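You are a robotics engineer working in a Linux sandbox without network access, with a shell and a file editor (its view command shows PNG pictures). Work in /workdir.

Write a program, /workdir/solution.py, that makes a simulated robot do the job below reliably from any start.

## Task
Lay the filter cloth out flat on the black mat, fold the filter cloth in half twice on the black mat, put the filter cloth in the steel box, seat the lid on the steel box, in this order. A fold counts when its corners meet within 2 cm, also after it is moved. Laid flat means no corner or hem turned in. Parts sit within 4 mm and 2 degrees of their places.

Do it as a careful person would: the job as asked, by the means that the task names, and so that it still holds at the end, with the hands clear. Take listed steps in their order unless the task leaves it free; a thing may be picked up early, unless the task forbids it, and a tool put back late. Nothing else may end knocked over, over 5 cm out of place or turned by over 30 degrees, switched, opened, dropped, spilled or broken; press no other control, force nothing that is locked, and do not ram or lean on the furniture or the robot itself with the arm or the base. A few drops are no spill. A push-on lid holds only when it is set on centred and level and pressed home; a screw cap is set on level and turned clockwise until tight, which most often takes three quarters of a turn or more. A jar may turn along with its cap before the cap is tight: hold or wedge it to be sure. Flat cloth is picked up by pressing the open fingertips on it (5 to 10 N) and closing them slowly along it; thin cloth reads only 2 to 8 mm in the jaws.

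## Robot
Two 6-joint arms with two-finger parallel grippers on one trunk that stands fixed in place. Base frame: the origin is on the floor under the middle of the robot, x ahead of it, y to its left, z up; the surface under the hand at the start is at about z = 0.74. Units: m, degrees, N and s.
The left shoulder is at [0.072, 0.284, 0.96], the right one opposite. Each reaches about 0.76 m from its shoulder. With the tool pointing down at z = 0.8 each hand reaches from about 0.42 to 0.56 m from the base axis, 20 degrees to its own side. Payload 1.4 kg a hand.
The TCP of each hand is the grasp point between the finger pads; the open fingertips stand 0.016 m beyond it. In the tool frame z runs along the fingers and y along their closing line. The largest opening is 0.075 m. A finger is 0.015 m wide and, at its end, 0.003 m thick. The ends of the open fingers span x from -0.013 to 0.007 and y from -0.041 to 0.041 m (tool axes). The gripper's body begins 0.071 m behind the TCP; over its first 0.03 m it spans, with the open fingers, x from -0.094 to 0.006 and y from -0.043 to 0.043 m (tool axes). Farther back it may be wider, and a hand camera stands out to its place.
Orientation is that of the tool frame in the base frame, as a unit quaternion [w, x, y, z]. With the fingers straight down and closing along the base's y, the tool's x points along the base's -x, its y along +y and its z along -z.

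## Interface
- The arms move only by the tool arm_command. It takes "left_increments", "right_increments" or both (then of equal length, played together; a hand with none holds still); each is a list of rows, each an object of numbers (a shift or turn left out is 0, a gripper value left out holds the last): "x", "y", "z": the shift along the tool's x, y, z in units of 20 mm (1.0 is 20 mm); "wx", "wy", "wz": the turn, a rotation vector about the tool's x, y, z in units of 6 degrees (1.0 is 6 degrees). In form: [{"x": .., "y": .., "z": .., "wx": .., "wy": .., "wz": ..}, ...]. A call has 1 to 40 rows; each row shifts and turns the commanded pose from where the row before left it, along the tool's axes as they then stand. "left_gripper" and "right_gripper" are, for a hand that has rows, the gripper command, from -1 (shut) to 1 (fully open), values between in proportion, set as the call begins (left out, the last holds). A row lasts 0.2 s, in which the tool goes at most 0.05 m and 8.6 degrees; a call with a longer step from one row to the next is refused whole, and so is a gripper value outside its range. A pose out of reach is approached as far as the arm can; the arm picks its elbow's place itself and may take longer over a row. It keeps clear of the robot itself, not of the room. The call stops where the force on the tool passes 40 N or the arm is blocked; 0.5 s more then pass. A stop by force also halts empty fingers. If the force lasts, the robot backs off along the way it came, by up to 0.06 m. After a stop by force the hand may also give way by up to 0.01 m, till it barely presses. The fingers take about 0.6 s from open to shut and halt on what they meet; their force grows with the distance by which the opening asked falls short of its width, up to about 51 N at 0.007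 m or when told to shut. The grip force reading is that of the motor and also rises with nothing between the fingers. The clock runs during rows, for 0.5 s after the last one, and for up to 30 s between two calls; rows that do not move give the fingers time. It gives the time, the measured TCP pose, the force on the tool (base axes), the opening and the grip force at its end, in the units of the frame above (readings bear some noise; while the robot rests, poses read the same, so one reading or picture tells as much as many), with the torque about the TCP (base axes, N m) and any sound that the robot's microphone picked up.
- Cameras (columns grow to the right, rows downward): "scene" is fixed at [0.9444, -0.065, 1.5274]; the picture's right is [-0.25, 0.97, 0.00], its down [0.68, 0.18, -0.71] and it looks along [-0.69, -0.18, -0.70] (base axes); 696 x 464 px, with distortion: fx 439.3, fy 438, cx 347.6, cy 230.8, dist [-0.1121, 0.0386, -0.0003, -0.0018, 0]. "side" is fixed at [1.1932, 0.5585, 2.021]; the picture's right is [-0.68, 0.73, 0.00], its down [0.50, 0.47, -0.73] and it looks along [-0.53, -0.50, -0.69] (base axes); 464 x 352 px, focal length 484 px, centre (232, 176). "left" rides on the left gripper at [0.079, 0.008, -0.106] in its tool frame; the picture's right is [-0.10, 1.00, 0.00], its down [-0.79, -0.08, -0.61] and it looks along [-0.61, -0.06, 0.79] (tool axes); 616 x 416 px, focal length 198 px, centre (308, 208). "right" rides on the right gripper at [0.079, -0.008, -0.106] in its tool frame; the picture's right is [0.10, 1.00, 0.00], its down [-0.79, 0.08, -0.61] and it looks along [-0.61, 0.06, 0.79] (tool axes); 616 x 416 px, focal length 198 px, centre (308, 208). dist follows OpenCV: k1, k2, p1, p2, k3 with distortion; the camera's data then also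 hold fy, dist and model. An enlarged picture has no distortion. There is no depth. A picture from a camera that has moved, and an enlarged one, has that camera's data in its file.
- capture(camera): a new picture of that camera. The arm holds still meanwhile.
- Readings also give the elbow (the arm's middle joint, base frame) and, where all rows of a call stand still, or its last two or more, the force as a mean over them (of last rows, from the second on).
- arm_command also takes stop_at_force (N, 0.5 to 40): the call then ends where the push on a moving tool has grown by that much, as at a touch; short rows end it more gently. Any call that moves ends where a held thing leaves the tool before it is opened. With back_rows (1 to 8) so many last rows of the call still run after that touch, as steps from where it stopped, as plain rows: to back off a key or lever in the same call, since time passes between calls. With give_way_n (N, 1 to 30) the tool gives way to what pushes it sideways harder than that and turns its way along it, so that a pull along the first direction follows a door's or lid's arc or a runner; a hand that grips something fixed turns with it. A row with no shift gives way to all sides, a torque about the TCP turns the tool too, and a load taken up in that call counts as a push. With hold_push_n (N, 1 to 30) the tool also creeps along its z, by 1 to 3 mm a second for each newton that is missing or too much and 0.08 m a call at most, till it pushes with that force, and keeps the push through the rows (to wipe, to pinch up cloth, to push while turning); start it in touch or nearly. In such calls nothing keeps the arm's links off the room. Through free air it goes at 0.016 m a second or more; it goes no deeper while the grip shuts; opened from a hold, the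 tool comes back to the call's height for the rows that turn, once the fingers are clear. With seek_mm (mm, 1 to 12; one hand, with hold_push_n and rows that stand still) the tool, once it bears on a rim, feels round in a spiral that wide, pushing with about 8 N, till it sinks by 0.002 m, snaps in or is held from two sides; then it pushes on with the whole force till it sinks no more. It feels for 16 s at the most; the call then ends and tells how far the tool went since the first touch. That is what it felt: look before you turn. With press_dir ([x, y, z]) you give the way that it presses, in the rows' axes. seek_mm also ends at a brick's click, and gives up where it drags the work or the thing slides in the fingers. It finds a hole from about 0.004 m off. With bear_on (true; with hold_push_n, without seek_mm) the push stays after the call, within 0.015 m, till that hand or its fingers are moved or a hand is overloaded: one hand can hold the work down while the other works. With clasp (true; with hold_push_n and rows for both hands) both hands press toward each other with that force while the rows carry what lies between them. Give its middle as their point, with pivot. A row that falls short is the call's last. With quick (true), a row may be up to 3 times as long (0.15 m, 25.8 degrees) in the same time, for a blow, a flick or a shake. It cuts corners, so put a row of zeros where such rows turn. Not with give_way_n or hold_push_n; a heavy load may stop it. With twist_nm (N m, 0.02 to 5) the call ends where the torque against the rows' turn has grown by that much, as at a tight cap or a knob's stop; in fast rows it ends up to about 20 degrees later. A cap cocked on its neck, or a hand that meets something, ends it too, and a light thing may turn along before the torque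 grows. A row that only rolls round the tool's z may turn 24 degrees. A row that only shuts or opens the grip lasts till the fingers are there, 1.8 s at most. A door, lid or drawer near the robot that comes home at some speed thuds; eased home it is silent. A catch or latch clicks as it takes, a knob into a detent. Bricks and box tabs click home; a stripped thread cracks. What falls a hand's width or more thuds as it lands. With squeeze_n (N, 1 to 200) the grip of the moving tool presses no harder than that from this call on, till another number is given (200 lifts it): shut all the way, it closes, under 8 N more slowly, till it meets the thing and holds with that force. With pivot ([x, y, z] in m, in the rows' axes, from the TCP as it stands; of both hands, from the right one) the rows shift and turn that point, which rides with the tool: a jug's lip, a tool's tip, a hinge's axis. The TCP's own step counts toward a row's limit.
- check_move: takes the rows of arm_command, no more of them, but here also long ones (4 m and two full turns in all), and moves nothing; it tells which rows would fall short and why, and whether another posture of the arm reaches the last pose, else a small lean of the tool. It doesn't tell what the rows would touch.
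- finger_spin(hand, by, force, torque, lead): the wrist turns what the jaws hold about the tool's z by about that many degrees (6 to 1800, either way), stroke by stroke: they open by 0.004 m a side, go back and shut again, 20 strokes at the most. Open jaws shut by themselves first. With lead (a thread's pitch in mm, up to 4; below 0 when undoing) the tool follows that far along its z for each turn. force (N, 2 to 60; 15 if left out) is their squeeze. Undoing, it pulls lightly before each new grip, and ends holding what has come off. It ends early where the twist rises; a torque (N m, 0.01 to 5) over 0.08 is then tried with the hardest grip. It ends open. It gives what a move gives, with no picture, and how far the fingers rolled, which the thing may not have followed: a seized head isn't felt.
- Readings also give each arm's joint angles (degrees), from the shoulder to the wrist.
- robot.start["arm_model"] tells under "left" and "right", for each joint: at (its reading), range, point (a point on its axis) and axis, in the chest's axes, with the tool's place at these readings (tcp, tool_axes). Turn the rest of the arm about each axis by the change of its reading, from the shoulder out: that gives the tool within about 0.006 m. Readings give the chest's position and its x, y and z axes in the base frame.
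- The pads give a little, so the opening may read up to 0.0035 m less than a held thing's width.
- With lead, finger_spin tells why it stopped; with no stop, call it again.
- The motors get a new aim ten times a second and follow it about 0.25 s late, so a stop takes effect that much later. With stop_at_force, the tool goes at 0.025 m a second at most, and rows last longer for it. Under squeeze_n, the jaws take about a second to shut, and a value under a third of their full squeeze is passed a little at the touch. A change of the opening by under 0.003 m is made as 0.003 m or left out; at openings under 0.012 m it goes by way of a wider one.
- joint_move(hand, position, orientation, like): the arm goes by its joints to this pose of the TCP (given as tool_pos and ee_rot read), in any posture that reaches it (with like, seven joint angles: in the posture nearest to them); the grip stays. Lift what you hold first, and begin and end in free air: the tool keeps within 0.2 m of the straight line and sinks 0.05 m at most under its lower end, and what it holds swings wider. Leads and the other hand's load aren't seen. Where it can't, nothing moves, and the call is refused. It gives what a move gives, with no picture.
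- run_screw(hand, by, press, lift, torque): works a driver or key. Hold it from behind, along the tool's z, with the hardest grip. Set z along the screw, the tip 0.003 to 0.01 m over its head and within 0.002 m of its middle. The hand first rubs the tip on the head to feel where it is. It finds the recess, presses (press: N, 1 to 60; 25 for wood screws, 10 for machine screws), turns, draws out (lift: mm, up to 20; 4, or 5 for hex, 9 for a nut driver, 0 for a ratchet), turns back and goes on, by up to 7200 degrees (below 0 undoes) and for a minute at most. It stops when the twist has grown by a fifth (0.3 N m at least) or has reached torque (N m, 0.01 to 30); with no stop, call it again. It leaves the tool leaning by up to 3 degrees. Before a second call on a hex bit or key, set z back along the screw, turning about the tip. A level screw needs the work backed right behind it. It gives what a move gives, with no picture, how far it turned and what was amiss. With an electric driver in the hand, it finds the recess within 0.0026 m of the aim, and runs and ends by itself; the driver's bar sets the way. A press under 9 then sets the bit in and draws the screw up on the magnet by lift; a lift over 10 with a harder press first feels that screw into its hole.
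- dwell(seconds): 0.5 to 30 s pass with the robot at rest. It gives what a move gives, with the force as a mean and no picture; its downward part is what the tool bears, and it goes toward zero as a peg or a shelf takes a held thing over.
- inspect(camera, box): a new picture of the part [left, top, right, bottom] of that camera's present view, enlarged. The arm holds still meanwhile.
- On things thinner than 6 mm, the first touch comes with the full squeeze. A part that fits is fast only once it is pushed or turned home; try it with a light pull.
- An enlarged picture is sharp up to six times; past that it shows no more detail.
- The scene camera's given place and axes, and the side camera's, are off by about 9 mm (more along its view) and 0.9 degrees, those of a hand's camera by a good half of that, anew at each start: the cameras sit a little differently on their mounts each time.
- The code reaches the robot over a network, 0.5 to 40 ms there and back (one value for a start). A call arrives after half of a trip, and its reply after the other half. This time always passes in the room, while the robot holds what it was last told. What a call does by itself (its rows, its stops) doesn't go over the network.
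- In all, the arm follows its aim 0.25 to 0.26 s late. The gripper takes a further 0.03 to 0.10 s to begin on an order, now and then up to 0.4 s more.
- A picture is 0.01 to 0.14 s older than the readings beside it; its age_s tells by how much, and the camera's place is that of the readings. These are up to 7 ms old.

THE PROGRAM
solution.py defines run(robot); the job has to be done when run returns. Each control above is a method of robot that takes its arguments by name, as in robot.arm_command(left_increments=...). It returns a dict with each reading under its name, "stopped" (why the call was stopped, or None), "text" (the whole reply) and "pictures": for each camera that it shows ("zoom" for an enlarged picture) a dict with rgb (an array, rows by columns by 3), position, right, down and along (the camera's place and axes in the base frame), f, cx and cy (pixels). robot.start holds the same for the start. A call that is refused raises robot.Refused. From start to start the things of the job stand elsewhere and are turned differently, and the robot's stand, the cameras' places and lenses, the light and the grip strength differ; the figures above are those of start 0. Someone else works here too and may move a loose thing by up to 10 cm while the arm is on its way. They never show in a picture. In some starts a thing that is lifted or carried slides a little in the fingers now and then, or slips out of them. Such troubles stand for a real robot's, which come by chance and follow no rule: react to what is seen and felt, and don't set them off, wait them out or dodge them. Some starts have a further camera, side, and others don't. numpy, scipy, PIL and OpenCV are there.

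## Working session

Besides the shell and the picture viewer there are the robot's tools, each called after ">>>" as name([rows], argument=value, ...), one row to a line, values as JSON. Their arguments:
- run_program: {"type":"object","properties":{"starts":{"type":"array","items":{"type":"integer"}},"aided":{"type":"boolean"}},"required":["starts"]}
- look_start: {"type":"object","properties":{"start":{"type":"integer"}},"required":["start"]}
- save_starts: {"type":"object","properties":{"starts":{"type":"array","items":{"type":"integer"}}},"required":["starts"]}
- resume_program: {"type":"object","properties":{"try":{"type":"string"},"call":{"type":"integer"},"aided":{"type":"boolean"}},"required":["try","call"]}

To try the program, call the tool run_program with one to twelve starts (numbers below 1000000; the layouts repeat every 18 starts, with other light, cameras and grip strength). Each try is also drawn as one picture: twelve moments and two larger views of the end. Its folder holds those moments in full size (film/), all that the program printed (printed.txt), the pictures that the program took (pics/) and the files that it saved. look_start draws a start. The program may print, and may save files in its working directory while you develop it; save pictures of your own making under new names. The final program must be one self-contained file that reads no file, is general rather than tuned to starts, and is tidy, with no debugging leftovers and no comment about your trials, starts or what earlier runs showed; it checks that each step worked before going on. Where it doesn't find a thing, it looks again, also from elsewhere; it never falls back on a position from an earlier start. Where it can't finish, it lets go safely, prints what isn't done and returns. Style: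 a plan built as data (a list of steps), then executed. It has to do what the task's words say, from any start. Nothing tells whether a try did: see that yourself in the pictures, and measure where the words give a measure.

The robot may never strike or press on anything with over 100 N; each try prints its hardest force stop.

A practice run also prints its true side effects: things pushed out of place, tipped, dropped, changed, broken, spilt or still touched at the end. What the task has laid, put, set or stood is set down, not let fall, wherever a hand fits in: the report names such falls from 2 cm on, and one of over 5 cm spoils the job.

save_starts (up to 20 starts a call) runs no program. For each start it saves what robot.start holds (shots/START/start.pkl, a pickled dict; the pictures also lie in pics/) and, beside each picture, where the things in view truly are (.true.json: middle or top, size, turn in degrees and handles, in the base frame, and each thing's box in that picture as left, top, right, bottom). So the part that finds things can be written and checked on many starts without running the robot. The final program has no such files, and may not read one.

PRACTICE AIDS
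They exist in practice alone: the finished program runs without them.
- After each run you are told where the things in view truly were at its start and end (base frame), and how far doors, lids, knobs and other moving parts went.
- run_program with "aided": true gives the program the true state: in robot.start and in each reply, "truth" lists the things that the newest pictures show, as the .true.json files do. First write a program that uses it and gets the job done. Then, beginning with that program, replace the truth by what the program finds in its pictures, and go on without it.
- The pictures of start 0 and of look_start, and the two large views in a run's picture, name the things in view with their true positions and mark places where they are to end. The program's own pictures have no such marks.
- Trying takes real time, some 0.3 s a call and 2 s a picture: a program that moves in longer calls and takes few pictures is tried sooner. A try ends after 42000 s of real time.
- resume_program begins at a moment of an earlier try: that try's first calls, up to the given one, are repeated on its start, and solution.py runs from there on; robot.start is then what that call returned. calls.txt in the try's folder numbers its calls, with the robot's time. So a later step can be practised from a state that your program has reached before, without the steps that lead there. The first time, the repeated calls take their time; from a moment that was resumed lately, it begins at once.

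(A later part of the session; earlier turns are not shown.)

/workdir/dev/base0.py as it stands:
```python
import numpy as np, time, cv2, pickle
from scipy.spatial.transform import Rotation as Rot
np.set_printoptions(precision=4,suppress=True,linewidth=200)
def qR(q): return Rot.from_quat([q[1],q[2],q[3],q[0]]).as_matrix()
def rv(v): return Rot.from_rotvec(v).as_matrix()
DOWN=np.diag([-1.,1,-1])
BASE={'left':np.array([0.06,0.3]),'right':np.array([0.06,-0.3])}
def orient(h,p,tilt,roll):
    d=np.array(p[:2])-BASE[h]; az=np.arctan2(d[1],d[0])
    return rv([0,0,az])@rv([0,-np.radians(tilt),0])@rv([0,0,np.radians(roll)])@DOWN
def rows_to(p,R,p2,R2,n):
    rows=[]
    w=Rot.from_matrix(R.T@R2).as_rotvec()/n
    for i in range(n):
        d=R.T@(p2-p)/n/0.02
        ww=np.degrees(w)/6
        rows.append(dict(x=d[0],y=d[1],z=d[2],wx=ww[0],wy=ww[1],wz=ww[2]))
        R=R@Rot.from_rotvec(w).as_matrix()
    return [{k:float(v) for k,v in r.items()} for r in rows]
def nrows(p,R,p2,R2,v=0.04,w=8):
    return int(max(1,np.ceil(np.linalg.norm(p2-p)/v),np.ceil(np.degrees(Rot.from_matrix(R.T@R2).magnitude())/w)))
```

```bash
mkdir -p /workdir/src; cd /workdir; cat > src/a_geometry.py <<'E'
"""Spread a filter cloth on the mat, fold it twice, box it and seat the lid.

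Lengths are in metres and angles in radians. Places are held in the mat frame:
the origin is on the floor under the mat's middle, x points to the wall, y to the left.
"""
import cv2
import numpy as np
from scipy.ndimage import map_coordinates
from scipy.optimize import least_squares
from scipy.spatial.transform import Rotation

rad = np.radians
norm = np.linalg.norm

MAT_Z = 0.742
MAT_HALF = np.array([0.215, 0.200])
TABLE_SIDES = np.array([0.361, 0.455, 0.245, 0.465])
SIDE_NORMALS = np.array([[1., 0, 0], [0, 1, 0], [-1, 0, 0], [0, -1, 0]])
UP = np.array([0., 0, 1])


class Failed(Exception):
    """A step cannot be finished."""


# ---------------------------------------------------------------- geometry

def turn(vector):
    return cv2.Rodrigues(np.asarray(vector, float))[0]


def turn_vector(matrix):
    return Rotation.from_matrix(matrix).as_rotvec()


def about_z(angle):
    return turn([0, 0, angle])


def unit(vector):
    vector = np.asarray(vector, float)
    return vector / np.maximum(norm(vector, axis=-1, keepdims=True), 1e-12)


def heading(vector):
    return np.arctan2(vector[1], vector[0])


def direction(angle):
    return np.array([np.cos(angle), np.sin(angle)])


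def left_of(vector):
    return np.stack([-vector[..., 1], vector[..., 0]], -1)


def wrap(angle, period=2 * np.pi):
    return (angle + period / 2) % period - period / 2


def at(xy, height=0.0):
    """The point at this height over the mat's surface."""
    return np.array([xy[0], xy[1], MAT_Z + height])


# ---------------------------------------------------------------- arm kinematics

SHOULDER_OFFSET, UPPER_ARM, FOREARM, FOREARM_BEND, WRIST_LINK = 0.02, 0.264, 0.25224, rad(13.76), 0.074
WRIST_TO_TCP = np.array([0.044, 0, 0.1663])
TCP_TO_TIP = np.array([-0.003, 0, 0.016])
FINGERS_DOWN = np.diag([-1., 1, -1])
JOINT_LOW = rad([-140, -80, 26, -84, -80, -113])
JOINT_HIGH = rad([140, 112, 168, 84, 80, 113])
STICTION = rad([0.4, 1.3, 1.15, 1.25, 0.85, 0.85])


def chain(q):
    """Elbow, wrist pitch joint, wrist centre, TCP and tool axes, from the arm's foot."""
    swing = about_z(q[0])
    elbow = np.array([SHOULDER_OFFSET + UPPER_ARM * np.sin(q[1]), 0, UPPER_ARM * np.cos(q[1])])
    slope = q[1] + q[2] - FOREARM_BEND
    joint = elbow + FOREARM * np.array([np.sin(slope), 0, np.cos(slope)])
    pitch = swing @ turn([0, q[1] + q[2] + q[3] - np.pi, 0])
    axes = pitch @ turn([q[4], 0, 0]) @ about_z(q[5]) @ FINGERS_DOWN
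    wrist = swing @ joint - WRIST_LINK * pitch[:, 2]
    return swing @ elbow, swing @ joint, wrist, wrist + axes @ WRIST_TO_TCP, axes


def solve_chain(tcp, axes):
    """Joint angles for a TCP pose; the elbow angle goes negative where it is too far."""
    wrist = tcp - axes @ WRIST_TO_TCP
    swing = heading(wrist)
    local = about_z(-swing) @ axes @ FINGERS_DOWN
    pitch = np.arctan2(local[0, 2], local[2, 2])
    side = -np.arcsin(np.clip(local[1, 2], -1, 1))
    roll = np.arctan2(local[1, 0], local[1, 1])
    out = np.hypot(*wrist[:2]) + WRIST_LINK * np.sin(pitch) - SHOULDER_OFFSET
    high = wrist[2] + WRIST_LINK * np.cos(pitch)
    cosine = (out ** 2 + high ** 2 - UPPER_ARM ** 2 - FOREARM ** 2) / (2 * UPPER_ARM * FOREARM)
    bend = np.arccos(np.clip(cosine, -1, 1))
    lift = np.arctan2(out, high) - np.arctan2(FOREARM * np.sin(bend), UPPER_ARM + FOREARM * np.cos(bend))
    elbow = bend + FOREARM_BEND - max(cosine - 1, 0)
    return np.array([swing, lift, elbow, pitch + np.pi - lift - elbow, side, roll])


def joint_room(q):
    """The smallest distance of any joint from the end of its working range."""
    return min((q - JOINT_LOW).min(), (JOINT_HIGH - q).min())
E
cat > src/b_pictures.py <<'E'


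# ---------------------------------------------------------------- pictures

WOOD_TINT = np.array([0.225, 0.33])
CLOTH_TINT = np.array([0.06, 0.18])
GRIPPER_TINT = np.array([0.035, 0.035])
GRIPPER_OUTLINE = np.array([[-0.36, -0.22], [-0.86, 0.40], [-0.62, 0.85], [-0.45, 1.1], [0.45, 1.1],
                            [0.62, 0.85], [0.86, 0.40], [0.36, -0.22]])


class View:
    """One picture with its lens and its camera's pose in the mat frame."""

    def __init__(self, camera, data):
        self.camera, self.rgb = camera, data['rgb']
        self.focal = np.array([data['f'], data.get('fy', data['f'])])
        self.centre = np.array([data['cx'], data['cy']])
        self.lens = np.array(data.get('dist', np.zeros(5)), float)
        self.read_place = np.array(data['position'], float)
        self.read_axes = Rotation.from_matrix(np.column_stack([data['right'], data['down'], data['along']])).as_matrix()
        self.place, self.axes = self.read_place, self.read_axes
        self.white = np.zeros(2)
        self.q = None
        self.logs = np.log(cv2.GaussianBlur(self.rgb.astype(np.float32), (0, 0), 0.8) + 4)

    def project(self, points, pose=None):
        place, axes = pose or (self.place, self.axes)
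        local = (np.asarray(points, float) - place) @ axes
        flat = local[..., :2] / np.maximum(local[..., 2:], 1e-3)
        if self.lens.any():
            k1, k2, p1, p2, k3 = self.lens
            x, y = flat[..., 0], flat[..., 1]
            r2 = np.minimum(x * x + y * y, 2.0)
            gain = 1 + k1 * r2 + k2 * r2 ** 2 + k3 * r2 ** 3
            flat = np.stack([x * gain + 2 * p1 * x * y + p2 * (r2 + 2 * x * x),
                             y * gain + p1 * (r2 + 2 * y * y) + 2 * p2 * x * y], -1)
        return flat * self.focal + self.centre

    def rays(self, pixels):
        pixels = np.asarray(pixels, float)
        flat = (pixels - self.centre) / self.focal
        if self.lens.any():
            flat = cv2.undistortPoints(flat.reshape(-1, 1, 2), np.eye(3), self.lens).reshape(flat.shape)
        return unit(np.concatenate([flat, np.ones_like(flat[..., :1])], -1) @ self.axes.T)

    def on_plane(self, pixels, z=MAT_Z):
        rays = self.rays(pixels)
        return self.place + rays * (z - self.place[2]) / np.minimum(rays[..., 2:], -1e-3)

    def inside(self, pixels, margin=1):
        height, width = self.rgb.shape[:2]
        return ((pixels > margin) & (pixels < np.array([width, height]) - margin)).all(-1)

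    def sample(self, image, pixels):
        return map_coordinates(image, [pixels[..., 1] - 0.5, pixels[..., 0] - 0.5], order=1, mode='nearest')

    def tint(self):
        """Log colour ratios red/green and green/blue, free of the camera's colour cast."""
        return self.logs[..., :2] - self.logs[..., 1:] - self.white.astype(np.float32)

    def wood(self):
        tint = self.tint()
        return (tint[..., 0] > 0.145) & (tint[..., 1] > 0.22) & (tint[..., 0] < 0.36) & (tint[..., 1] < 0.5)

    def grey(self):
        return (np.abs(self.tint() - 0.015) < 0.085).all(-1)

    def clear_of_gripper(self):
        """False where a hand camera may see its own gripper."""
        mask = np.ones(self.rgb.shape[:2], np.uint8)
        if self.q is not None:
            cv2.fillPoly(mask, [np.int32(GRIPPER_OUTLINE * self.focal + self.centre)], 0)
        return mask > 0


class Grid:
    """A raster on a level plane; rows run along x and columns along y."""

    def __init__(self, low, high, step):
        self.low, self.step = np.array(low, float), step
        self.xy = np.stack(np.meshgrid(*[np.arange(a, b, step) for a, b in zip(low, high)], indexing='ij'), -1)

    def cell(self, xy):
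        return (np.asarray(xy)[..., :2] - self.low) / self.step

    def place(self, cell):
        return self.low + np.asarray(cell) * self.step

    def draw(self, view, image, z=MAT_Z, outside=0.0):
        """The image as it would look from straight above, were all of it at height z."""
        points = np.concatenate([self.xy, np.full_like(self.xy[..., :1], z)], -1)
        pixels = (view.project(points) - 0.5).astype(np.float32)
        return cv2.remap(image.astype(np.float32), pixels[..., 0], pixels[..., 1], cv2.INTER_LINEAR,
                         borderValue=(outside,) * 3)

    def read(self, image, xy):
        cell = self.cell(xy)
        return map_coordinates(image.astype(np.float32), [cell[..., 0], cell[..., 1]], order=1, mode='nearest')


def find_mat(view):
    """The mat's middle and turn in the base frame, and the camera's colour cast."""
    grid = Grid((-0.5, -1.2), (1.4, 1.0), 0.01)
    tints = grid.draw(view, view.tint(), outside=-9)[45:135, 50:180].reshape(-1, 2)
    counts, a, b = np.histogram2d(*tints.T, bins=30, range=[[0.05, 0.45], [0.15, 0.55]])
    i, j = np.unravel_index(cv2.GaussianBlur(counts, (0, 0), 1).argmax(), counts.shape)
    view.white = view.white + np.array([a[i:i + 2].mean(), b[j:j + 2].mean()]) - WOOD_TINT
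    wood = view.wood()
    dark = view.grey() & (view.logs[..., 1] < np.median(view.logs[..., 1][wood]) - 0.4)
    wood, dark = grid.draw(view, wood), grid.draw(view, dark)
    best = (-np.inf,)
    for angle in rad(np.arange(-80, 81, 2.5)):
        xy = Grid((-0.62, -0.62), (0.625, 0.625), 0.01).xy @ about_z(angle)[:2, :2]
        beyond = (xy @ SIDE_NORMALS[:, :2].T - TABLE_SIDES).max(-1)
        mat = (np.abs(xy) < MAT_HALF).all(-1)
        wood_shape = ((beyond < 0) & ~mat) * 1.0 - 2.0 * mat - 1.0 * ((beyond > 0.02) & (beyond < 0.08))
        score = (cv2.matchTemplate(wood, np.float32(wood_shape), cv2.TM_CCORR)
                 + cv2.matchTemplate(dark, np.float32(mat), cv2.TM_CCORR))
        cell = np.unravel_index(score.argmax(), score.shape)
        if score[cell] > best[0]:
            best = (score[cell], grid.place(np.array(cell) + 62), angle)
    if best[0] < 2000:
        return None
    return best[1], best[2]


def measure_white(view):
    """Set the view's colour cast from what it shows of the mat and the table; False if too little."""
    xy = Grid((-0.24, -0.45), (0.35, 0.45), 0.01).xy.reshape(-1, 2)
    pixels = view.project(np.c_[xy, np.full(len(xy), MAT_Z)])
    seen = view.inside(pixels)
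    xy, (columns, rows) = xy[seen], pixels[seen].astype(int).T
    tint, clear = view.tint()[rows, columns], view.clear_of_gripper()[rows, columns]
    on_mat = (np.abs(xy) < MAT_HALF - 0.02).all(1) & view.grey()[rows, columns] & clear
    on_wood = (np.abs(xy) > MAT_HALF + 0.02).any(1) & view.wood()[rows, columns]
    casts = np.vstack([tint[on_mat], tint[on_wood] - WOOD_TINT])
    if len(casts) < 150:
        return False
    view.white = view.white + np.median(casts, 0)
    return True


def find_sides(view, reach, table):
    """Points on the sides of the mat (0-3) and the table (4-7), each with its pixel and normal."""
    redness = np.exp(view.logs[..., 0] - view.white[0]) - np.exp(view.logs[..., 2] + view.white[1])
    wood, grey = view.wood().astype(np.float32), view.grey().astype(np.float32)
    clear = view.clear_of_gripper().astype(np.float32)
    steps = np.arange(-reach - 4, reach + 4.1, 0.5)
    found = []
    for side in range(8):
        sides, z = (np.tile(MAT_HALF, 2), MAT_Z) if side < 4 else (table, MAT_Z - 0.002)
        outward, along = SIDE_NORMALS[side % 4], SIDE_NORMALS[(side + 1) % 4]
        if side >= 4 and view.place @ outward > sides[side % 4] - 0.01:
            continue
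        spots = np.linspace(0.015 - sides[(side + 3) % 4], sides[(side + 1) % 4] - 0.015, 32)
        points = outward * sides[side % 4] + spots[:, None] * along + z * UP
        pixels = view.project(points)
        normals = left_of(unit(view.project(points + 1e-3 * along) - pixels))
        to_wood = view.project(points + 1e-3 * outward * (1 if side < 4 else -1)) - pixels
        normals *= np.sign((to_wood * normals).sum(1))[:, None]
        lines = pixels[:, None] + steps[:, None] * normals[:, None]
        value, is_wood, is_grey, usable = (view.sample(image, lines) for image in (redness, wood, grey, clear))
        usable = usable * view.inside(lines)
        fit = is_wood[:, 14:] * is_grey[:, :-14] * usable[:, 14:] * usable[:, :-14]
        rise = (value[:, 8:-6] - value[:, 6:-8]) * (fit > 0.7) / (1 + (steps[7:-7] / reach) ** 2)
        for i in np.flatnonzero((rise.max(1) > 2) & ((points - view.place) @ view.axes[:, 2] > 0.05)):
            k = rise[i].argmax() + 7
            ramp = value[i, k - 5:k + 6]
            if ramp[-1] - ramp[0] > 15:
                offset = steps[k - 5] + 0.5 * (((ramp[-1] - ramp) / (ramp[-1] - ramp[0])).sum() - 0.5)
                found.append(np.r_[side, points[i], pixels[i] + offset * normals[i], normals[i]])
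    return np.array(found).reshape(-1, 8)
E
cat dev/base0.py > /dev/null; cat > dev/tk.py <<'E'
import sys,pickle,json,time
exec(open('/workdir/src/a_geometry.py').read());exec(open('/workdir/src/b_pictures.py').read())
np.set_printoptions(precision=3,suppress=True,linewidth=200)
for st in range(18):
    s=pickle.load(open(f'shots/{st}/start.pkl','rb'));T={t['name']:t for t in json.load(open(f'shots/{st}/pics/000_scene.true.json'))['things']}
    m=T['black mat'];o=[]
    for cam in('scene','side'):
        t=time.time();v=View(cam,s['pictures'][cam]);r=find_mat(v);o.append(None if r is None else (r[0]-m['top'][:2],round(np.degrees(r[1])-m['yaw']-90,1),v.white))
    e=[]
    for h,sg in(('left',np.array([-1,1,1,1,1,1])),('right',np.array([1,1,1,1,-1,-1]))):
        am=s['arm_model'][h];q=rad(np.array(am['at'])[[0,1,3,4,5,6]]-[0,0,0,0,90,0])*sg
        *_,p,R=chain(q);foot=np.array([*am['point'][0][:2],0])
        e.append((np.abs(p+foot-am['tcp']).max().round(4),np.abs(R.T-am['tool_axes']).max().round(4),np.abs(solve_chain(p,R)-q).max().round(6)))
        if st<3:
            c=View(h,s['pictures'][h]);print('mount',R.T@(c.place-p-foot-[0,0,.96])*1e3,(R.T@c.axes).ravel()*100)
    print(st,o,round(time.time()-t,2),np.max(e,0))
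E
python3 dev/tk.py
```

```text
mount [  79.775    8.133 -105.599] [ -9.786 -78.697 -60.918  99.52   -7.79   -5.924  -0.083 -61.206  79.081]
mount [  80.102   -8.726 -106.111] [  9.724 -78.709 -60.912  99.526   7.646   6.007  -0.071 -61.207  79.08 ]
0 [(array([-0.015,  0.014]), np.float64(0.0), array([0.018, 0.   ])), (array([-0.005, -0.006]), np.float64(0.0), array([0.018, 0.013]))] 0.25 [0. 0. 0.]
mount [  79.634    7.972 -105.559] [ -9.711 -78.746 -60.867  99.527  -7.664  -5.964   0.032 -61.158  79.118]
mount [  80.143   -8.506 -106.124] [  9.763 -78.702 -60.916  99.522   7.752   5.935   0.051 -61.204  79.083]
1 [(array([0.  , 0.01]), np.float64(0.0), array([-0.022, -0.013])), (array([0., 0.]), np.float64(0.0), array([-0.048,  0.   ]))] 0.25 [0. 0. 0.]
mount [  79.674    7.624 -105.506] [ -9.863 -78.627 -60.997  99.512  -7.719  -6.14    0.12  -61.305  79.005]
mount [  79.014   -8.459 -105.991] [  9.626 -78.657 -60.995  99.536   7.655   5.837   0.078 -61.274  79.028]
2 [(array([-0.01, -0.02]), np.float64(0.0), array([ 0.058, -0.027])), (array([-0.01,  0.01]), np.float64(0.0), array([-0.008, -0.053]))] 0.26 [0. 0. 0.]
3 [(array([0.01, 0.01]), np.float64(0.0), array([-0.048, -0.013])), (array([-0.01, -0.02]), np.float64(0.0), array([-0.035, -0.013]))] 0.24 [0. 0. 0.]
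4 [(array([-0.01,  0.02]), np.float64(0.0), array([0.005, 0.   ])), (array([0., 0.]), np.float64(0.0), array([-0.022,  0.   ]))] 0.25 [0. 0. 0.]
5 [(array([ 0.  , -0.01]), np.float64(0.0), array([-0.115, -0.08 ])), (array([0.  , 0.01]), np.float64(0.0), array([ 0.005, -0.027]))] 0.25 [0. 0. 0.]
6 [(array([0.  , 0.03]), np.float64(0.0), array([ 0.032, -0.027])), (array([-0.01,  0.  ]), np.float64(0.0), array([0.032, 0.   ]))] 0.24 [0. 0. 0.]
7 [(array([0.01, 0.02]), np.float64(0.0), array([0.058, 0.053])), (array([ 0.  , -0.02]), np.float64(0.0), array([0.045, 0.053]))] 0.25 [0. 0. 0.]
8 [(array([ 0.01, -0.01]), np.float64(0.0), array([0.045, 0.013])), (array([0.  , 0.01]), np.float64(0.0), array([-0.008,  0.013]))] 0.24 [0. 0. 0.]
9 [(array([ 0.01, -0.01]), np.float64(0.0), array([0.005, 0.   ])), (array([ 0.02, -0.01]), np.float64(0.0), array([-0.022, -0.027]))] 0.26 [0. 0. 0.]
10 [(array([ 0.  , -0.01]), np.float64(0.0), array([0.032, 0.   ])), (array([-0.02,  0.01]), np.float64(0.0), array([0.058, 0.04 ]))] 0.24 [0. 0. 0.]
11 [(array([-0.02,  0.01]), np.float64(0.0), array([0.018, 0.013])), (array([0.02, 0.01]), np.float64(0.0), array([0.032, 0.013]))] 0.25 [0. 0. 0.]
12 [(array([0.  , 0.02]), np.float64(0.0), array([-0.075, -0.093])), (array([-0.01, -0.02]), np.float64(0.0), array([-0.022, -0.04 ]))] 0.25 [0. 0. 0.]
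13 [(array([0.02, 0.01]), np.float64(0.0), array([ 0.018, -0.013])), (array([-0.01, -0.01]), np.float64(0.0), array([ 0.018, -0.013]))] 0.25 [0. 0. 0.]
14 [(array([0.01, 0.  ]), np.float64(0.0), array([-0.008,  0.013])), (array([ 0.01, -0.02]), np.float64(0.0), array([0.005, 0.   ]))] 0.24 [0. 0. 0.]
15 [(array([0.  , 0.03]), np.float64(0.0), array([-0.035,  0.   ])), (array([-0.01,  0.  ]), np.float64(0.0), array([-0.048,  0.   ]))] 0.24 [0. 0. 0.]
16 [(array([-0.01,  0.01]), np.float64(0.0), array([0.032, 0.027])), (array([-0.01, -0.01]), np.float64(0.0), array([0.098, 0.04 ]))] 0.24 [0. 0. 0.]
17 [(array([0.01, 0.  ]), np.float64(0.0), array([-0.035, -0.04 ])), (array([0.  , 0.01]), np.float64(0.0), array([-0.008, -0.04 ]))] 0.24 [0. 0. 0.]
```

```bash
cd /workdir; cat > src/c_survey.py <<'E'


# ---------------------------------------------------------------- self-calibration

FINGER_ENDS = np.array([[0.005, -0.039, 0.016], [0.005, 0.039, 0.016]])
HANDS = ('left', 'right')


def robust_fit(residuals, covariance, guess, noise):
    """Most likely parameters under a Gaussian prior round zero and heavy-tailed residuals."""
    prior, x = np.linalg.inv(covariance), guess.copy()
    start = residuals(x)
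    slopes = np.array([(residuals(x + 1e-5 * e) - start) / 1e-5 for e in np.eye(len(x))]).T
    for _ in range(8):
        error = residuals(x)
        weight = 1 / (noise ** 2 + (1.4 * error) ** 2)
        information = prior + (slopes.T * weight) @ slopes
        x = x - np.linalg.solve(information, prior @ x + (slopes.T * weight) @ error)
    return x, np.linalg.inv(information)


class Survey:
    """A Kalman estimate of how the stand, the cameras and the joints truly sit, learnt from pictures."""

    def __init__(self, start, mat_middle, mat_turn):
        stand = np.r_[-about_z(-mat_turn)[:2, :2] @ mat_middle, -mat_turn]
        camera = [0.007] * 3 + [rad(0.7)] * 3
        arm = [rad(1.5)] * 6 + [0.002] * 3 + [rad(0.8)] * 3 + [0.004] * 3 + [rad(0.5)] * 3
        parts = [('stand', stand, [0.03, 0.03, rad(3)]), ('table', TABLE_SIDES, [0.008] * 4),
                 ('scene', np.zeros(6), camera), ('side', np.zeros(6), camera),
                 ('left', np.zeros(18), arm), ('right', np.zeros(18), arm)]
        ends = np.cumsum([len(mean) for _, mean, _ in parts])
        self.part = {name: np.arange(end - len(mean), end) for (name, mean, _), end in zip(parts, ends)}
        self.x = np.concatenate([mean for _, mean, _ in parts])
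        self.covariance = np.diag(np.concatenate([spread for _, _, spread in parts]) ** 2)
        self.foot, self.mount, self.white = {}, {}, {}
        chest = np.array(start['chest position'])
        for name in HANDS:
            model, view = start['arm_model'][name], View(name, start['pictures'][name])
            axes = Rotation.from_matrix(np.transpose(model['tool_axes'])).as_matrix()
            self.foot[name] = chest + np.r_[model['point'][0][:2], 0]
            self.mount[name] = (axes.T @ (view.read_place - chest - model['tcp']), axes.T @ view.read_axes)
            body = view.tint()[int(0.92 * len(view.rgb)):, int(view.centre[0]) - 25:int(view.centre[0]) + 25]
            self.white[name] = np.median(body.reshape(-1, 2), 0) - GRIPPER_TINT

    def stand(self, x=None):
        tx, ty, angle = (self.x if x is None else x)[self.part['stand']]
        return np.array([tx, ty, 0]), about_z(angle)

    def foot_pose(self, name, x=None):
        x = self.x if x is None else x
        shift, swing = self.stand(x)
        own = x[self.part[name]]
        return shift + swing @ (self.foot[name] + own[6:9]), swing @ turn(own[9:12])

    def tool_pose(self, name, q, x=None):
        x = self.x if x is None else x
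        foot, lean = self.foot_pose(name, x)
        tcp, axes = chain(q + x[self.part[name]][:6])[3:]
        return foot + lean @ tcp, lean @ axes

    def joints_for(self, name, tcp, axes):
        foot, lean = self.foot_pose(name)
        return solve_chain(lean.T @ (tcp - foot), lean.T @ axes) - self.x[self.part[name]][:6]

    def mount_pose(self, name, x=None):
        own = (self.x if x is None else x)[self.part[name]]
        return self.mount[name][0] + own[12:15], turn(own[15:18]) @ self.mount[name][1]

    def camera_pose(self, view, x):
        if view.q is None:
            shift, swing = self.stand(x)
            own = x[self.part[view.camera]]
            return shift + swing @ (view.read_place + own[:3]), swing @ turn(own[3:]) @ view.read_axes
        tcp, axes = self.tool_pose(view.camera, view.q, x)
        place, camera_axes = self.mount_pose(view.camera, x)
        return tcp + axes @ place, axes @ camera_axes

    def view(self, camera, data):
        view = View(camera, data)
        view.white = self.white.get(camera, np.zeros(2))
        if camera in HANDS:
            place, camera_axes = self.mount[camera]
            axes = view.read_axes @ camera_axes.T
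            view.q = solve_chain(view.read_place - axes @ place - self.foot[camera], axes)
        view.place, view.axes = self.camera_pose(view, self.x)
        return view

    def slopes(self, function, names):
        """How a function of the estimate changes with the named parts of it."""
        slopes = np.zeros((len(function(self.x)), len(self.x)))
        for i in np.concatenate([self.part[name] for name in names]):
            step = np.eye(len(self.x))[i] * 1e-5
            slopes[:, i] = (function(self.x + step) - function(self.x - step)) / 2e-5
        return slopes

    def absorb(self, slopes, before, change, after):
        """Take in that a linear function of the estimate, spread as before, proved to be change, spread as after."""
        gain = self.covariance @ slopes.T @ np.linalg.inv(before)
        self.x = self.x + gain @ change
        self.covariance = self.covariance - gain @ (before - after) @ gain.T

    def register(self, view):
        """Fit the view's pose to the sides of the mat and the table, and learn from it."""
        place, axes, table = view.place, view.axes, self.x[self.part['table']]

        def deviation(x):
            other_place, other_axes = self.camera_pose(view, x)
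            return np.r_[other_place - place, turn_vector(other_axes @ axes.T), x[self.part['table']] - table]

        def pose(change):
            return place + change[:3], turn(change[3:6]) @ axes

        slopes = self.slopes(deviation, ('stand', 'table', view.camera))
        play = [0.0002] * 3 + [rad(0.01)] * 3 if view.q is None else [0.0012] * 3 + [rad(0.2)] * 3
        before = slopes @ self.covariance @ slopes.T + np.diag(np.r_[play, [0.001] * 4] ** 2)
        spread = np.sqrt(before.diagonal())
        widest = np.clip(2.5 * view.focal[0] * (spread[:3].max() / (place[2] - MAT_Z) + spread[3:6].max()), 6, 26)
        change = np.zeros(10)
        for reach in (widest, widest / 2.5, 3):
            view.place, view.axes = pose(change)
            found = find_sides(view, round(reach), table + change[6:])
            if len(found) < 15:
                view.place, view.axes = place, axes
                return False
            side, found_at = found[:, 0].astype(int), change[6:].copy()

            def residuals(trial):
                moved = ((side >= 4) * (trial[6:] - found_at)[side % 4])[:, None] * SIDE_NORMALS[side % 4]
                return ((view.project(found[:, 1:4] + moved, pose(trial)) - found[:, 4:6]) * found[:, 6:]).sum(1)

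            change, after = robust_fit(residuals, before, change, max(reach / 5, 0.8))
        if np.median(np.abs(residuals(change))) > 0.7 or change @ np.linalg.solve(before, change) > 45:
            view.place, view.axes = place, axes
            return False
        self.absorb(slopes, before, change, after)
        view.place, view.axes = pose(change)
        return True

    def register_fingers(self, name, views):
        """Learn where a hand's camera sits from the open fingers, which stay dark in every view."""
        view = views[0]
        bright = np.max([v.logs[..., 1] for v in views], 0)

        def ends(x):
            return view.project(FINGER_ENDS, self.mount_pose(name, x)).ravel()

        seen = []
        for u, v in ends(self.x).reshape(2, 2).astype(int):
            patch = cv2.resize(np.exp(bright[v - 20:v + 40, u - 24:u + 24]), None, fx=4, fy=4,
                               interpolation=cv2.INTER_CUBIC)
            dark, light = np.percentile(patch[160:], 10), np.median(patch[:80])
            _, labels, stats, _ = cv2.connectedComponentsWithStats(np.uint8(patch < 0.55 * dark + 0.45 * light))
            if light < 1.6 * dark or len(stats) < 2:
                return False
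            rows, columns = np.nonzero(labels == 1 + stats[1:, cv2.CC_STAT_AREA].argmax())
            if rows.min() == 0:
                return False
            seen += [u - 24 + (columns[rows < rows.min() + 6].mean() + 0.5) / 4, v - 20 + rows.min() / 4 - 0.5]
        slopes, noise = self.slopes(ends, (name,)), np.eye(4) * 0.8 ** 2
        before = slopes @ self.covariance @ slopes.T
        share = before @ np.linalg.inv(before + noise)
        surprise = seen - ends(self.x)
        if surprise @ np.linalg.solve(before + noise, surprise) > 30:
            return False
        self.absorb(slopes, before, share @ surprise, before - share @ before)
        return True
E
cat > dev/load.py <<'E'
import sys,pickle,json,time,glob
for f in sorted(glob.glob('/workdir/src/[a-y]_*.py')): exec(compile(open(f).read(),f,'exec'))
np.set_printoptions(precision=3,suppress=True,linewidth=200)
E
cat > dev/tk2.py <<'E'
exec(open('/workdir/dev/load.py').read())
np.set_printoptions(precision=1)
for st in (3,7,14):
    D=pickle.load(open(f'runs/003_start{st}/log.pkl','rb'));s=D['start']
    v=View('scene',s['pictures']['scene']);S=Survey(s,*find_mat(v));S.white['scene']=v.white
    for cam in('scene','side'):
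        v=S.view(cam,s['pictures'][cam])
        if cam=='side': measure_white(v)
        print(cam,S.register(v),measure_white(v),v.white*100);S.white[cam]=v.white
    for h in HANDS:
        V=[];t=time.time();E=[]
        for i,e in enumerate(D['log'][::2]):
            v=S.view(h,e['pic'][h]);p0,a0=v.place,v.axes;ok=S.register(v);V.append(v)
            if i<3 and measure_white(v): S.white[h]=v.white
            tip=S.tool_pose(h,v.q)[0]
            E.append(str(((v.place-p0+np.cross(turn_vector(v.axes@a0.T),tip-p0))*1e3).round().astype(int)) if ok else 'X')
            if i==4:
                m0=S.x[S.part[h]][12:15].copy();print('fingers',S.register_fingers(h,V),m0*1e3,S.x[S.part[h]][12:15]*1e3)
        x=S.x[S.part[h]];print(st,h,' '.join(E),round(time.time()-t,1));print('   ',np.degrees(x[:6]),x[6:9]*1e3,np.degrees(x[9:12]),x[12:15]*1e3,np.degrees(x[15:]))
    print(S.x[:2]*1e3,np.degrees(S.x[2]),S.x[3:7]*1e3)
E
python3 dev/tk2.py
```

```text
scene True True [-4.5 -0.6]
side True True [-3.8 -1.3]
fingers False [ 2.8  2.3 -3. ] [ 2.8  2.3 -3. ]
3 left [-6  5  0] [0 2 2] [-1 -1  0] [-1  1  1] [ 1  1 -1] [ 1  0 -1] [-1 -1  0] [ 0  0 -1] [-1 -2  1] [-1 -1  0] [0 0 0] [-1 -1  0] [-1  0  0] 0.9
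    [-0.2  0.4  0.5  0.8  1.3 -0.4] [-0.1 -0.2  0.3] [-0.1 -0.7 -0.1] [ 2.2  2.6 -2.1] [ 0.1 -0.1 -0. ]
fingers True [ 1.8  2.1 -2.5] [ 1.1  1.6 -2.3]
3 right [-9  1  5] [0 0 0] [-1  1 -1] [ 0 -1 -2] [-1  1 -1] [ 2 -2  1] [0 1 0] [1 1 0] [1 0 1] [ 1 -1  0] [-1  1  0] [ 0 -1  1] [ 1 -1  0] 0.8
    [ 0.6  0.8  0.4  0.4 -0.9 -0.5] [-0.4 -1.2  0.7] [ 0.  -1.3  0.2] [ 2.2  1.8 -3.1] [ 0.1 -0.3  0. ]
[-526.8   69.8] -0.2818481610388471 [364.4 455.8 245.2 465.7]
scene True True [6.4 6. ]
side True True [4.3 4.8]
fingers True [-0.3 -0.5 -2.8] [-2.  -0.1 -1.9]
7 left [ 4 -5 11] [ 3 -1  0] [-2  0  0] [0 0 1] [-2  4 -3] [ 1 -2 -1] [ 0 -1  0] [ 0  1 -1] [-1 -1  1] [-1 -1  1] [1 0 0] [0 0 0] [ 0 -1 -1] 0.9
    [-0.5  0.5 -0.  -1.6  0.5 -1.1] [-0.2  0.   0.6] [-0.2 -0.8 -0.2] [-1.6 -0.1 -2.1] [-0.1 -0.4  0.1]
fingers False [ 1.5  3.8 -2.7] [ 1.5  3.8 -2.7]
7 right [ 0 -3  9] [ 0 -3 -2] [-1  0 -1] [-1 -1 -2] [-1  3 -2] [ 2 -2  0] [0 0 0] [1 1 1] [1 1 0] [ 1 -1  0] [0 1 0] [0 0 0] [ 1 -1  0] 0.8
    [-0.1  0.9 -0.1 -0.5 -0.4 -0.9] [ 0.7 -1.8  0. ] [-0.1 -0.9 -0. ] [ 2.5  2.9 -5.7] [ 0.1 -0.2 -0. ]
[-434.5  -30.9] 0.3930739114600479 [364.4 454.8 244.7 466.7]
scene True True [-1.5  1.4]
side True True [0.9 1.1]
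fingers True [-1.7 -0.8 -3. ] [-4.2 -1.7  0.4]
14 left [ 2 13 -2] [ 4  5 -2] [ 1 -2  2] [1 1 1] [-3  1 -4] [ 0 -1 -1] [-1  0  0] [ 0  0 -1] [ 0 -1  0] [ 0 -1  0] [-1  1  0] [0 0 0] [-1 -1 -1] 0.8
    [ 0.5  0.8  0.6  2.  -0.8  1.3] [0.2 1.2 0.4] [-0.  -1.   0.1] [-3.9 -1.8  0.7] [ 0.2  0.  -0.3]
fingers False [-1.8 -1.1 -1.4] [-1.8 -1.1 -1.4]
14 right [-5  0  2] [0 1 1] [1 4 0] [ 0  0 -1] [-1  0 -1] [ 1 -2  0] [0 1 0] [1 1 1] [0 0 0] [ 0 -2  1] [0 1 0] [ 0 -1  0] [ 0 -1  1] 0.8
    [ 1.1  0.5  0.2  0.6 -2.3 -2.6] [-0.4 -0.9 -0.8] [ 0.2 -0.6  0.3] [-1.  -1.3 -2. ] [-0.   0.1  0.3]
[-424.6   70.5] -0.46754579521184136 [364.3 455.  244.6 465.2]
```

```bash
cd /workdir; sed -i 's/TABLE_SIDES = np.array(\[0.361/TABLE_SIDES = np.array([0.364/' src/a_geometry.py; cat > src/d_motion.py <<'E'


# ---------------------------------------------------------------- motion

JOINT_SIGNS = {'left': np.array([-1, 1, 1, 1, 1, 1]), 'right': np.array([1, 1, 1, 1, -1, -1])}
JOINT_STIFFNESS = np.array([40., 40, 40, 6, 6, 6])
OPEN = 0.075
ROW_TIME = 0.2


def grip_axes(facing, tilt=0.0, tilt_heading=None):
    """Tool axes with the camera looking along facing, and the fingers tilted toward tilt_heading."""
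    toward = facing if tilt_heading is None else tilt_heading
    return turn(-tilt * np.r_[left_of(direction(toward)), 0]) @ about_z(facing) @ FINGERS_DOWN


def tip_jacobian(q):
    def tip(angles):
        tcp, axes = chain(angles)[3:]
        return tcp + axes @ TCP_TO_TIP
    return np.array([(tip(q + 1e-4 * e) - tip(q)) / 1e-4 for e in np.eye(6)]).T


class Hand:
    """One arm, addressed by the true pose of the point between its fingertips."""

    def __init__(self, name, survey, start):
        self.name, self.survey = name, survey
        self.read(start)
        self.aim = self.q.copy()
        self.goal = self.q.copy()
        self.load = np.zeros(6)
        self.opening = OPEN

    def read(self, reply):
        angles = np.array(reply[self.name + '_joint angles'])[[0, 1, 3, 4, 5, 6]]
        self.q = rad(angles - [0, 0, 0, 0, 90, 0]) * JOINT_SIGNS[self.name]
        self.width = reply[self.name + '_grip_width']
        self.force = self.survey.stand()[1] @ reply[self.name + '_wrist_force']

    @property
    def foot(self):
        return self.survey.foot_pose(self.name)[0]

    def pose(self, q=None):
        tcp, axes = self.survey.tool_pose(self.name, self.q if q is None else q)
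        return tcp + axes @ TCP_TO_TIP, axes

    @property
    def tip(self):
        return self.pose()[0]

    def joints(self, tip, axes):
        return self.survey.joints_for(self.name, tip - axes @ TCP_TO_TIP, axes)

    def outward(self, xy):
        return heading(np.asarray(xy)[:2] - self.foot[:2])

    def bearing(self, force):
        """The joint offsets with which the fingertips exert this force."""
        return tip_jacobian(self.q).T @ (self.survey.stand()[1].T @ force) / JOINT_STIFFNESS

    def aims_along(self, path, load):
        """Joint aims that make the sticking joints follow the path."""
        lead = np.clip(self.aim - self.q - self.load, -1.5 * STICTION, 1.5 * STICTION)
        wanted, last, aims = lead.copy(), self.q, []
        for k, q in enumerate(path):
            step = q - last
            moves = np.abs(step) > rad(0.1)
            wanted = np.where(moves, np.sign(step) * STICTION, wanted)
            last = np.where(moves, q, last)
            lead = lead + np.clip(wanted - lead, -rad(1.4), rad(1.4))
            share = min((k + 1) / max(len(path) - 1, 1), 1)
            aims.append(q + lead + self.load + share * (load - self.load))
        return aims

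    def row(self, before, after):
        (tcp, axes), (next_tcp, next_axes) = chain(before)[3:], chain(after)[3:]
        numbers = np.r_[axes.T @ (next_tcp - tcp) / 0.02, turn_vector(axes.T @ next_axes) / rad(6)]
        return dict(zip(('x', 'y', 'z', 'wx', 'wy', 'wz'), numbers.tolist()))


def row_length(row):
    """The row's share of the longest step allowed."""
    return max(norm([row['x'], row['y'], row['z']]) * 0.02 / 0.049, norm([row['wx'], row['wy'], row['wz']]) * 6 / 8.4)


class Rig:
    """Both arms and all cameras."""

    def __init__(self, robot, survey):
        self.robot, self.survey = robot, survey
        self.left, self.right = self.hands = [Hand(name, survey, robot.start) for name in HANDS]

    def other(self, hand):
        return self.right if hand is self.left else self.left

    def command(self, **arguments):
        reply = self.robot.arm_command(**arguments)
        for hand in self.hands:
            hand.read(reply)
        return reply

    def play(self, paths, openings=None, loads=None, **options):
        """Run joint paths of equal length; False if the robot stopped short of their end."""
        aims = {hand: [hand.aim] + hand.aims_along(list(path) + [path[-1]], (loads or {}).get(hand, np.zeros(6)))
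                for hand, path in paths.items()}
        steps = []
        for k in range(1, len(next(iter(aims.values())))):
            parts = int(np.ceil(1.02 * max(row_length(hand.row(*aim[k - 1:k + 1])) for hand, aim in aims.items())))
            steps += [{hand: aim[k - 1] + share * (aim[k] - aim[k - 1]) for hand, aim in aims.items()}
                      for share in np.linspace(0, 1, max(parts, 1) + 1)[1:]]
        for hand, path in paths.items():
            hand.goal, hand.load = path[-1], (loads or {}).get(hand, np.zeros(6))
        for first in range(0, len(steps), 40):
            arguments, chunk = dict(options), steps[first:first + 40]
            for hand in paths:
                line = [hand.aim] + [step[hand] for step in chunk]
                arguments[hand.name + '_increments'] = [hand.row(a, b) for a, b in zip(line, line[1:])]
                hand.aim = line[-1]
                if first == 0 and hand in (openings or {}):
                    hand.opening = openings[hand]
                    arguments[hand.name + '_gripper'] = float(2 * hand.opening / OPEN - 1)
            if self.command(**arguments)['stopped']:
                for hand in paths:
                    hand.aim, hand.goal, hand.load = hand.q.copy(), hand.q.copy(), np.zeros(6)
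                return False
        return True

    def line(self, routes, speed=0.2, rows=1, **extras):
        """Lead the fingertips along straight lines through lists of poses, the hands in step."""
        paths = {hand: [] for hand in routes}
        poses = {hand: [hand.pose()] + list(route) for hand, route in routes.items()}
        for k in range(len(next(iter(routes.values())))):
            legs = {hand: (pose[k], pose[k + 1][0] - pose[k][0], turn_vector(pose[k + 1][1] @ pose[k][1].T))
                    for hand, pose in poses.items()}
            count = max(max(norm(shift) / (speed * ROW_TIME), norm(swing) / rad(7)) for _, shift, swing in legs.values())
            for share in np.linspace(0, 1, max(int(np.ceil(count)), rows) + 1)[1:]:
                for hand, ((tip, axes), shift, swing) in legs.items():
                    q = hand.joints(tip + share * shift, turn(share * swing) @ axes)
                    paths[hand].append(np.clip(q, JOINT_LOW - rad(3), JOINT_HIGH + rad(3)))
        return self.play(paths, **extras)

    def swing(self, goals, **extras):
        """Go to the poses by the shortest way of the joints."""
        ends = {hand: np.clip(hand.joints(*pose), JOINT_LOW, JOINT_HIGH) for hand, pose in goals.items()}
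        count = max(row_length(hand.row(hand.q + 0.45 * (q - hand.q), hand.q + 0.55 * (q - hand.q))) * 10
                    for hand, q in ends.items())
        count = int(np.ceil(1.15 * count)) + 1
        return self.play({hand: np.linspace(hand.q, q, count + 1)[1:] for hand, q in ends.items()}, **extras)

    def settle(self, hands, within=0.003, tries=2):
        """Nudge the joints until the fingertips rest where they were last sent."""
        for _ in range(tries):
            astray = [hand for hand in hands if norm(hand.tip - hand.pose(hand.goal)[0]) > within]
            if astray:
                self.play({hand: [hand.goal] for hand in astray})

    def grip(self, openings, rows=2, **options):
        """Set the fingers' openings while the arms keep their aim."""
        arguments = dict(options)
        for hand, opening in openings.items():
            hand.opening = opening
            arguments[hand.name + '_increments'] = [{}] * rows
            arguments[hand.name + '_gripper'] = float(2 * opening / OPEN - 1)
        return self.command(**arguments)

    def look(self, camera):
        """A new picture; that of a hand camera is fitted to the mat."""
        view = self.survey.view(camera, self.robot.capture(camera=camera)['pictures'][camera])
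        view.registered = camera not in HANDS or self.survey.register(view)
        return view

    def zoom(self, view, points, margin=0.0):
        """An enlarged picture, from where the view was taken, of the part round these points."""
        spots = np.array([point + margin * np.array([x, y, 0]) for point in points for x in (-1, 1) for y in (-1, 1)])
        pixels, size = view.project(spots), np.array(view.rgb.shape[1::-1])
        span = size * np.clip((np.ptp(pixels, axis=0) / size).max(), 1 / 6, 1)
        corner = np.clip((pixels.min(0) + pixels.max(0) - span) / 2, 0, size - span)
        box = [int(n) for n in np.r_[corner, corner + span]]
        close = self.survey.view(view.camera, self.robot.inspect(camera=view.camera, box=box)['pictures']['zoom'])
        close.place, close.axes = view.place, view.axes
        return close
E
cat > src/e_setup.py <<'E'


# ---------------------------------------------------------------- getting ready

def start_survey(robot):
    """Find the mat and fit the fixed cameras to it."""
    pictures = dict(robot.start['pictures'])
    fixed = [name for name in ('scene', 'side') if name in pictures]
    for camera in fixed * 3:
        view = View(camera, pictures[camera])
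        mat = find_mat(view)
        if mat is not None:
            break
        pictures[camera] = robot.capture(camera=camera)['pictures'][camera]
    else:
        raise Failed('the mat is not in view')
    survey = Survey(robot.start, *mat)
    survey.white[camera] = view.white
    for camera in fixed:
        view = survey.view(camera, pictures[camera])
        measure_white(view)
        survey.register(view)
        measure_white(view)
        survey.white[camera] = view.white
    return survey, fixed


def survey_poses(hand):
    """Poses high over the table from which the hand's camera sees the sides of the mat."""
    middle = hand.outward((0, 0))
    inward = -1 if hand.name == 'left' else 1
    poses = []
    for swing, reach, height, tilt, roll in ((-18, 0.33, 0.27, 8, 25), (-12, 0.42, 0.20, 12, -20),
                                             (-25, 0.47, 0.16, 20, 60), (-22, 0.40, 0.25, 42, 0)):
        way = middle + inward * rad(swing)
        poses.append((at(hand.foot[:2] + reach * direction(way), height),
                      grip_axes(way + inward * rad(roll), rad(tilt), way)))
    return poses


def learn_arms(rig):
    """Show each hand's camera the mat from several poses."""
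    views = {hand: [] for hand in rig.hands}
    for poses in zip(*[survey_poses(hand) for hand in rig.hands]):
        rig.swing(dict(zip(rig.hands, poses)))
        for hand in rig.hands:
            view = rig.look(hand.name)
            if view.registered and measure_white(view):
                rig.survey.white[hand.name] = view.white
            views[hand].append(view)
    for hand in rig.hands:
        print(hand.name, [v.registered for v in views[hand]], rig.survey.register_fingers(hand.name, views[hand]))
E
cat > dev/harness.py <<'E'


# ================= dev harness
import pickle, time, base64, zlib
np.set_printoptions(precision=3, suppress=True, linewidth=200)
class Spy:
    def __init__(s, robot, n=0):
        s.robot, s.start, s.Refused, s.n, s.log, s.rig, s.extra, s.truth, s.t = robot, robot.start, robot.Refused, n, [], None, None, robot.start.get('truth'), 0
        s.states = {}
    def __getattr__(s, name):
        f = getattr(s.robot, name)
        def g(**k):
            if s.rig is not None:
                s.states[s.n] = dict(survey=pickle.dumps(s.rig.survey.__dict__), hands=[dict(aim=s.aims[i], goal=h.goal, load=s.loads[i], opening=h.opening) for i, h in enumerate(s.rig.hands)])
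            r = f(**k); s.n += 1; s.t = r.get('time_s', s.t)
            if s.rig is not None: s.aims = [h.aim.copy() for h in s.rig.hands]; s.loads = [h.load.copy() for h in s.rig.hands]
            if r.get('truth'): s.truth = r['truth']
            s.log.append(dict(n=s.n, name=name, args=k, reply=dict(r), x=None if s.rig is None else s.rig.survey.x.copy(), aims=getattr(s, 'aims', None)))
            if name == 'arm_command':
                odd = [l for l in r['text'].split('\n') if not l.startswith(('left_', 'right_', 'chest', 'time_s', 'truth')) and 'joints allow' not in l]
                if odd: print(f'[{s.n} {s.t}s] !!', odd)
            return r
        return g
    def attach(s, rig):
        s.rig = rig; s.aims = [h.aim.copy() for h in rig.hands]; s.loads = [h.load.copy() for h in rig.hands]
    def thing(s, name):
        return next((t for t in s.truth if t['name'] == name), None)
    def save(s):
        if s.rig is not None:
            s.states[s.n] = dict(survey=pickle.dumps(s.rig.survey.__dict__), hands=[dict(aim=h.aim, goal=h.goal, load=h.load, opening=h.opening) for h in s.rig.hands])
        for e in s.log:
            for p in e['reply'].get('pictures', {}).values():
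                if not isinstance(p['rgb'], bytes): p['rgb'] = cv2.imencode('.jpg', p['rgb'][:, :, ::-1], [cv2.IMWRITE_JPEG_QUALITY, 97, cv2.IMWRITE_JPEG_SAMPLING_FACTOR, cv2.IMWRITE_JPEG_SAMPLING_FACTOR_444])[1].tobytes()
        pickle.dump(dict(log=s.log, states=s.states, start=s.start, extra=s.extra), open('log.pkl', 'wb'))
def dev_rig(robot):
    if RESUME is None:
        spy = Spy(robot); survey, fixed = start_survey(spy); rig = Rig(spy, survey); spy.attach(rig)
        spy.mat = spy.thing('black mat') if spy.truth else None
        return spy, rig, False
    n, st, start = pickle.loads(zlib.decompress(base64.b64decode(RESUME)))
    spy = Spy(robot, n); survey = Survey.__new__(Survey); survey.__dict__.update(pickle.loads(st['survey']))
    spy.start = {**start, **{k: v for k, v in robot.start.items()}}; spy.mat = start.get('mat')
    rig = Rig(spy, survey)
    for h, d in zip(rig.hands, st['hands']): h.__dict__.update(d)
    spy.attach(rig)
    return spy, rig, True
def to_mat(spy, p):
    m = spy.mat; p = np.array(p, float)
    return (p - [m['top'][0], m['top'][1], 0]) @ about_z(rad(m['yaw'] + 90))
def say(spy, *a): print(f'[{spy.n} {spy.t}s]', *a)
def run(robot):
    spy, rig, resumed = dev_rig(robot)
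    try: experiment(spy, rig, resumed)
    except Exception:
        import traceback; print(traceback.format_exc())
    spy.save()
E
cat > dev/build.py <<'E'
# build.py exp.py [run_dir call]  -> dev solution ; build.py final -> final solution
import sys,glob,pickle,base64,zlib
src=''.join(open(f).read() for f in sorted(glob.glob('/workdir/src/[a-y]_*.py')))
if sys.argv[1]=='final':
    out=src+open('/workdir/src/z_run.py').read()
else:
    res=None
    if len(sys.argv)>2:
        D=pickle.load(open(f'/workdir/runs/{sys.argv[2]}/log.pkl','rb'));n=int(sys.argv[3])
        st={k:v for k,v in D['start'].items() if k not in('pictures','text')}
        for e in D['log']:
            if e['n']<=n: st.update({k:v for k,v in e['reply'].items() if k not in('pictures','text')})
        if 'mat' not in st: st['mat']=next((t for t in D['start'].get('truth',[]) if t['name']=='black mat'),None)
        res=base64.b64encode(zlib.compress(pickle.dumps((n,D['states'][n],st)))).decode()
    out=src+open('/workdir/dev/harness.py').read()+f'RESUME={res!r}\n'+open(sys.argv[1]).read()
compile(out,'s','exec');open('/workdir/solution.py','w').write(out)
E
cat > dev/x1.py <<'E'
def show(spy,h,tag): say(spy,tag,h.name,'tip',h.tip*1e3,'err',(h.tip-h.pose(h.goal)[0])*1e3,'F',h.force.round(1),'w',h.width,'aim-q',np.degrees(h.aim-h.q).round(1))
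def experiment(spy,rig,resumed):
    learn_arms(rig); L,R=rig.hands
    say(spy,'ready')
    for h in rig.hands: show(spy,h,'swing')
    # press test with the right hand on the mat
    for xy,tilt in(((-.12,-.1),0),((0.05,-.1),25)):
        way=R.outward(xy);A=grip_axes(way,rad(tilt))
        rig.line({R:[(at(xy,.03),A)]},openings={R:.03}); show(spy,R,'above'); rig.settle([R],.001,1); show(spy,R,'settled'); rig.settle([R],.001,1); show(spy,R,'settled')
        rig.line({R:[(at(xy,0),A)]},speed=.05); show(spy,R,'touch')
        for F in(4,8,12):
            rig.play({R:[R.goal]*2},loads={R:R.bearing(-F*UP)}); show(spy,R,f'press {F}')
        v=rig.look('scene'); rig.zoom(v,[R.tip+UP*.03],.06)
        rig.line({R:[(at(xy,.05),A)]},speed=.1); show(spy,R,'up')
    way=R.outward((-.1,-.3)); rig.swing({R:(at((-.15,-.35),.22),grip_axes(way,rad(10)))})
    v=rig.look('scene'); C=to_mat(spy,spy.thing('filter cloth')['own_corners']); mid=to_mat(spy,spy.thing('filter cloth')['centre']); say(spy,C)
    c=C[2]; inward=unit(mid[:2]-c[:2]); xy=c[:2]+inward*.008
    face=heading(left_of(inward)); way=L.outward(xy); face=way+wrap(face-way,np.pi); A=grip_axes(face,rad(5),way)
    rig.line({L:[(at(xy,.15),A),(at(xy,.03),A)]},openings={L:.04}); rig.settle([L]); show(spy,L,'above')
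    v=rig.look('left'); rig.zoom(v,[at(xy)],.06)
    rig.line({L:[(at(xy,0),A)]},speed=.05); rig.play({L:[L.goal]*2},loads={L:L.bearing(-6*UP)}); show(spy,L,'press')
    rig.zoom(rig.look('left'),[at(xy)],.06)
    rig.grip({L:0},rows=5,squeeze_n=30); show(spy,L,'shut')
    rig.zoom(rig.look('left'),[at(xy)],.06)
    rig.line({L:[(at(xy,.04),A)]},speed=.1); show(spy,L,'lift')
    rig.zoom(rig.look('left'),[at(xy,.03)],.06)
    xy2=(-.05,.1); way=L.outward(xy2)
    rig.line({L:[(at(xy,.2),A),(at(xy2,.48),grip_axes(way,rad(65)))]}); show(spy,L,'high')
    for cam in('scene','side'): rig.zoom(rig.look(cam),[L.tip,at(xy2)],.12)
    rig.look('left');rig.look('right')
    say(spy,to_mat(spy,spy.thing('filter cloth')['own_corners']))
E
python3 dev/build.py dev/x1.py
```

```text
(no output)
```

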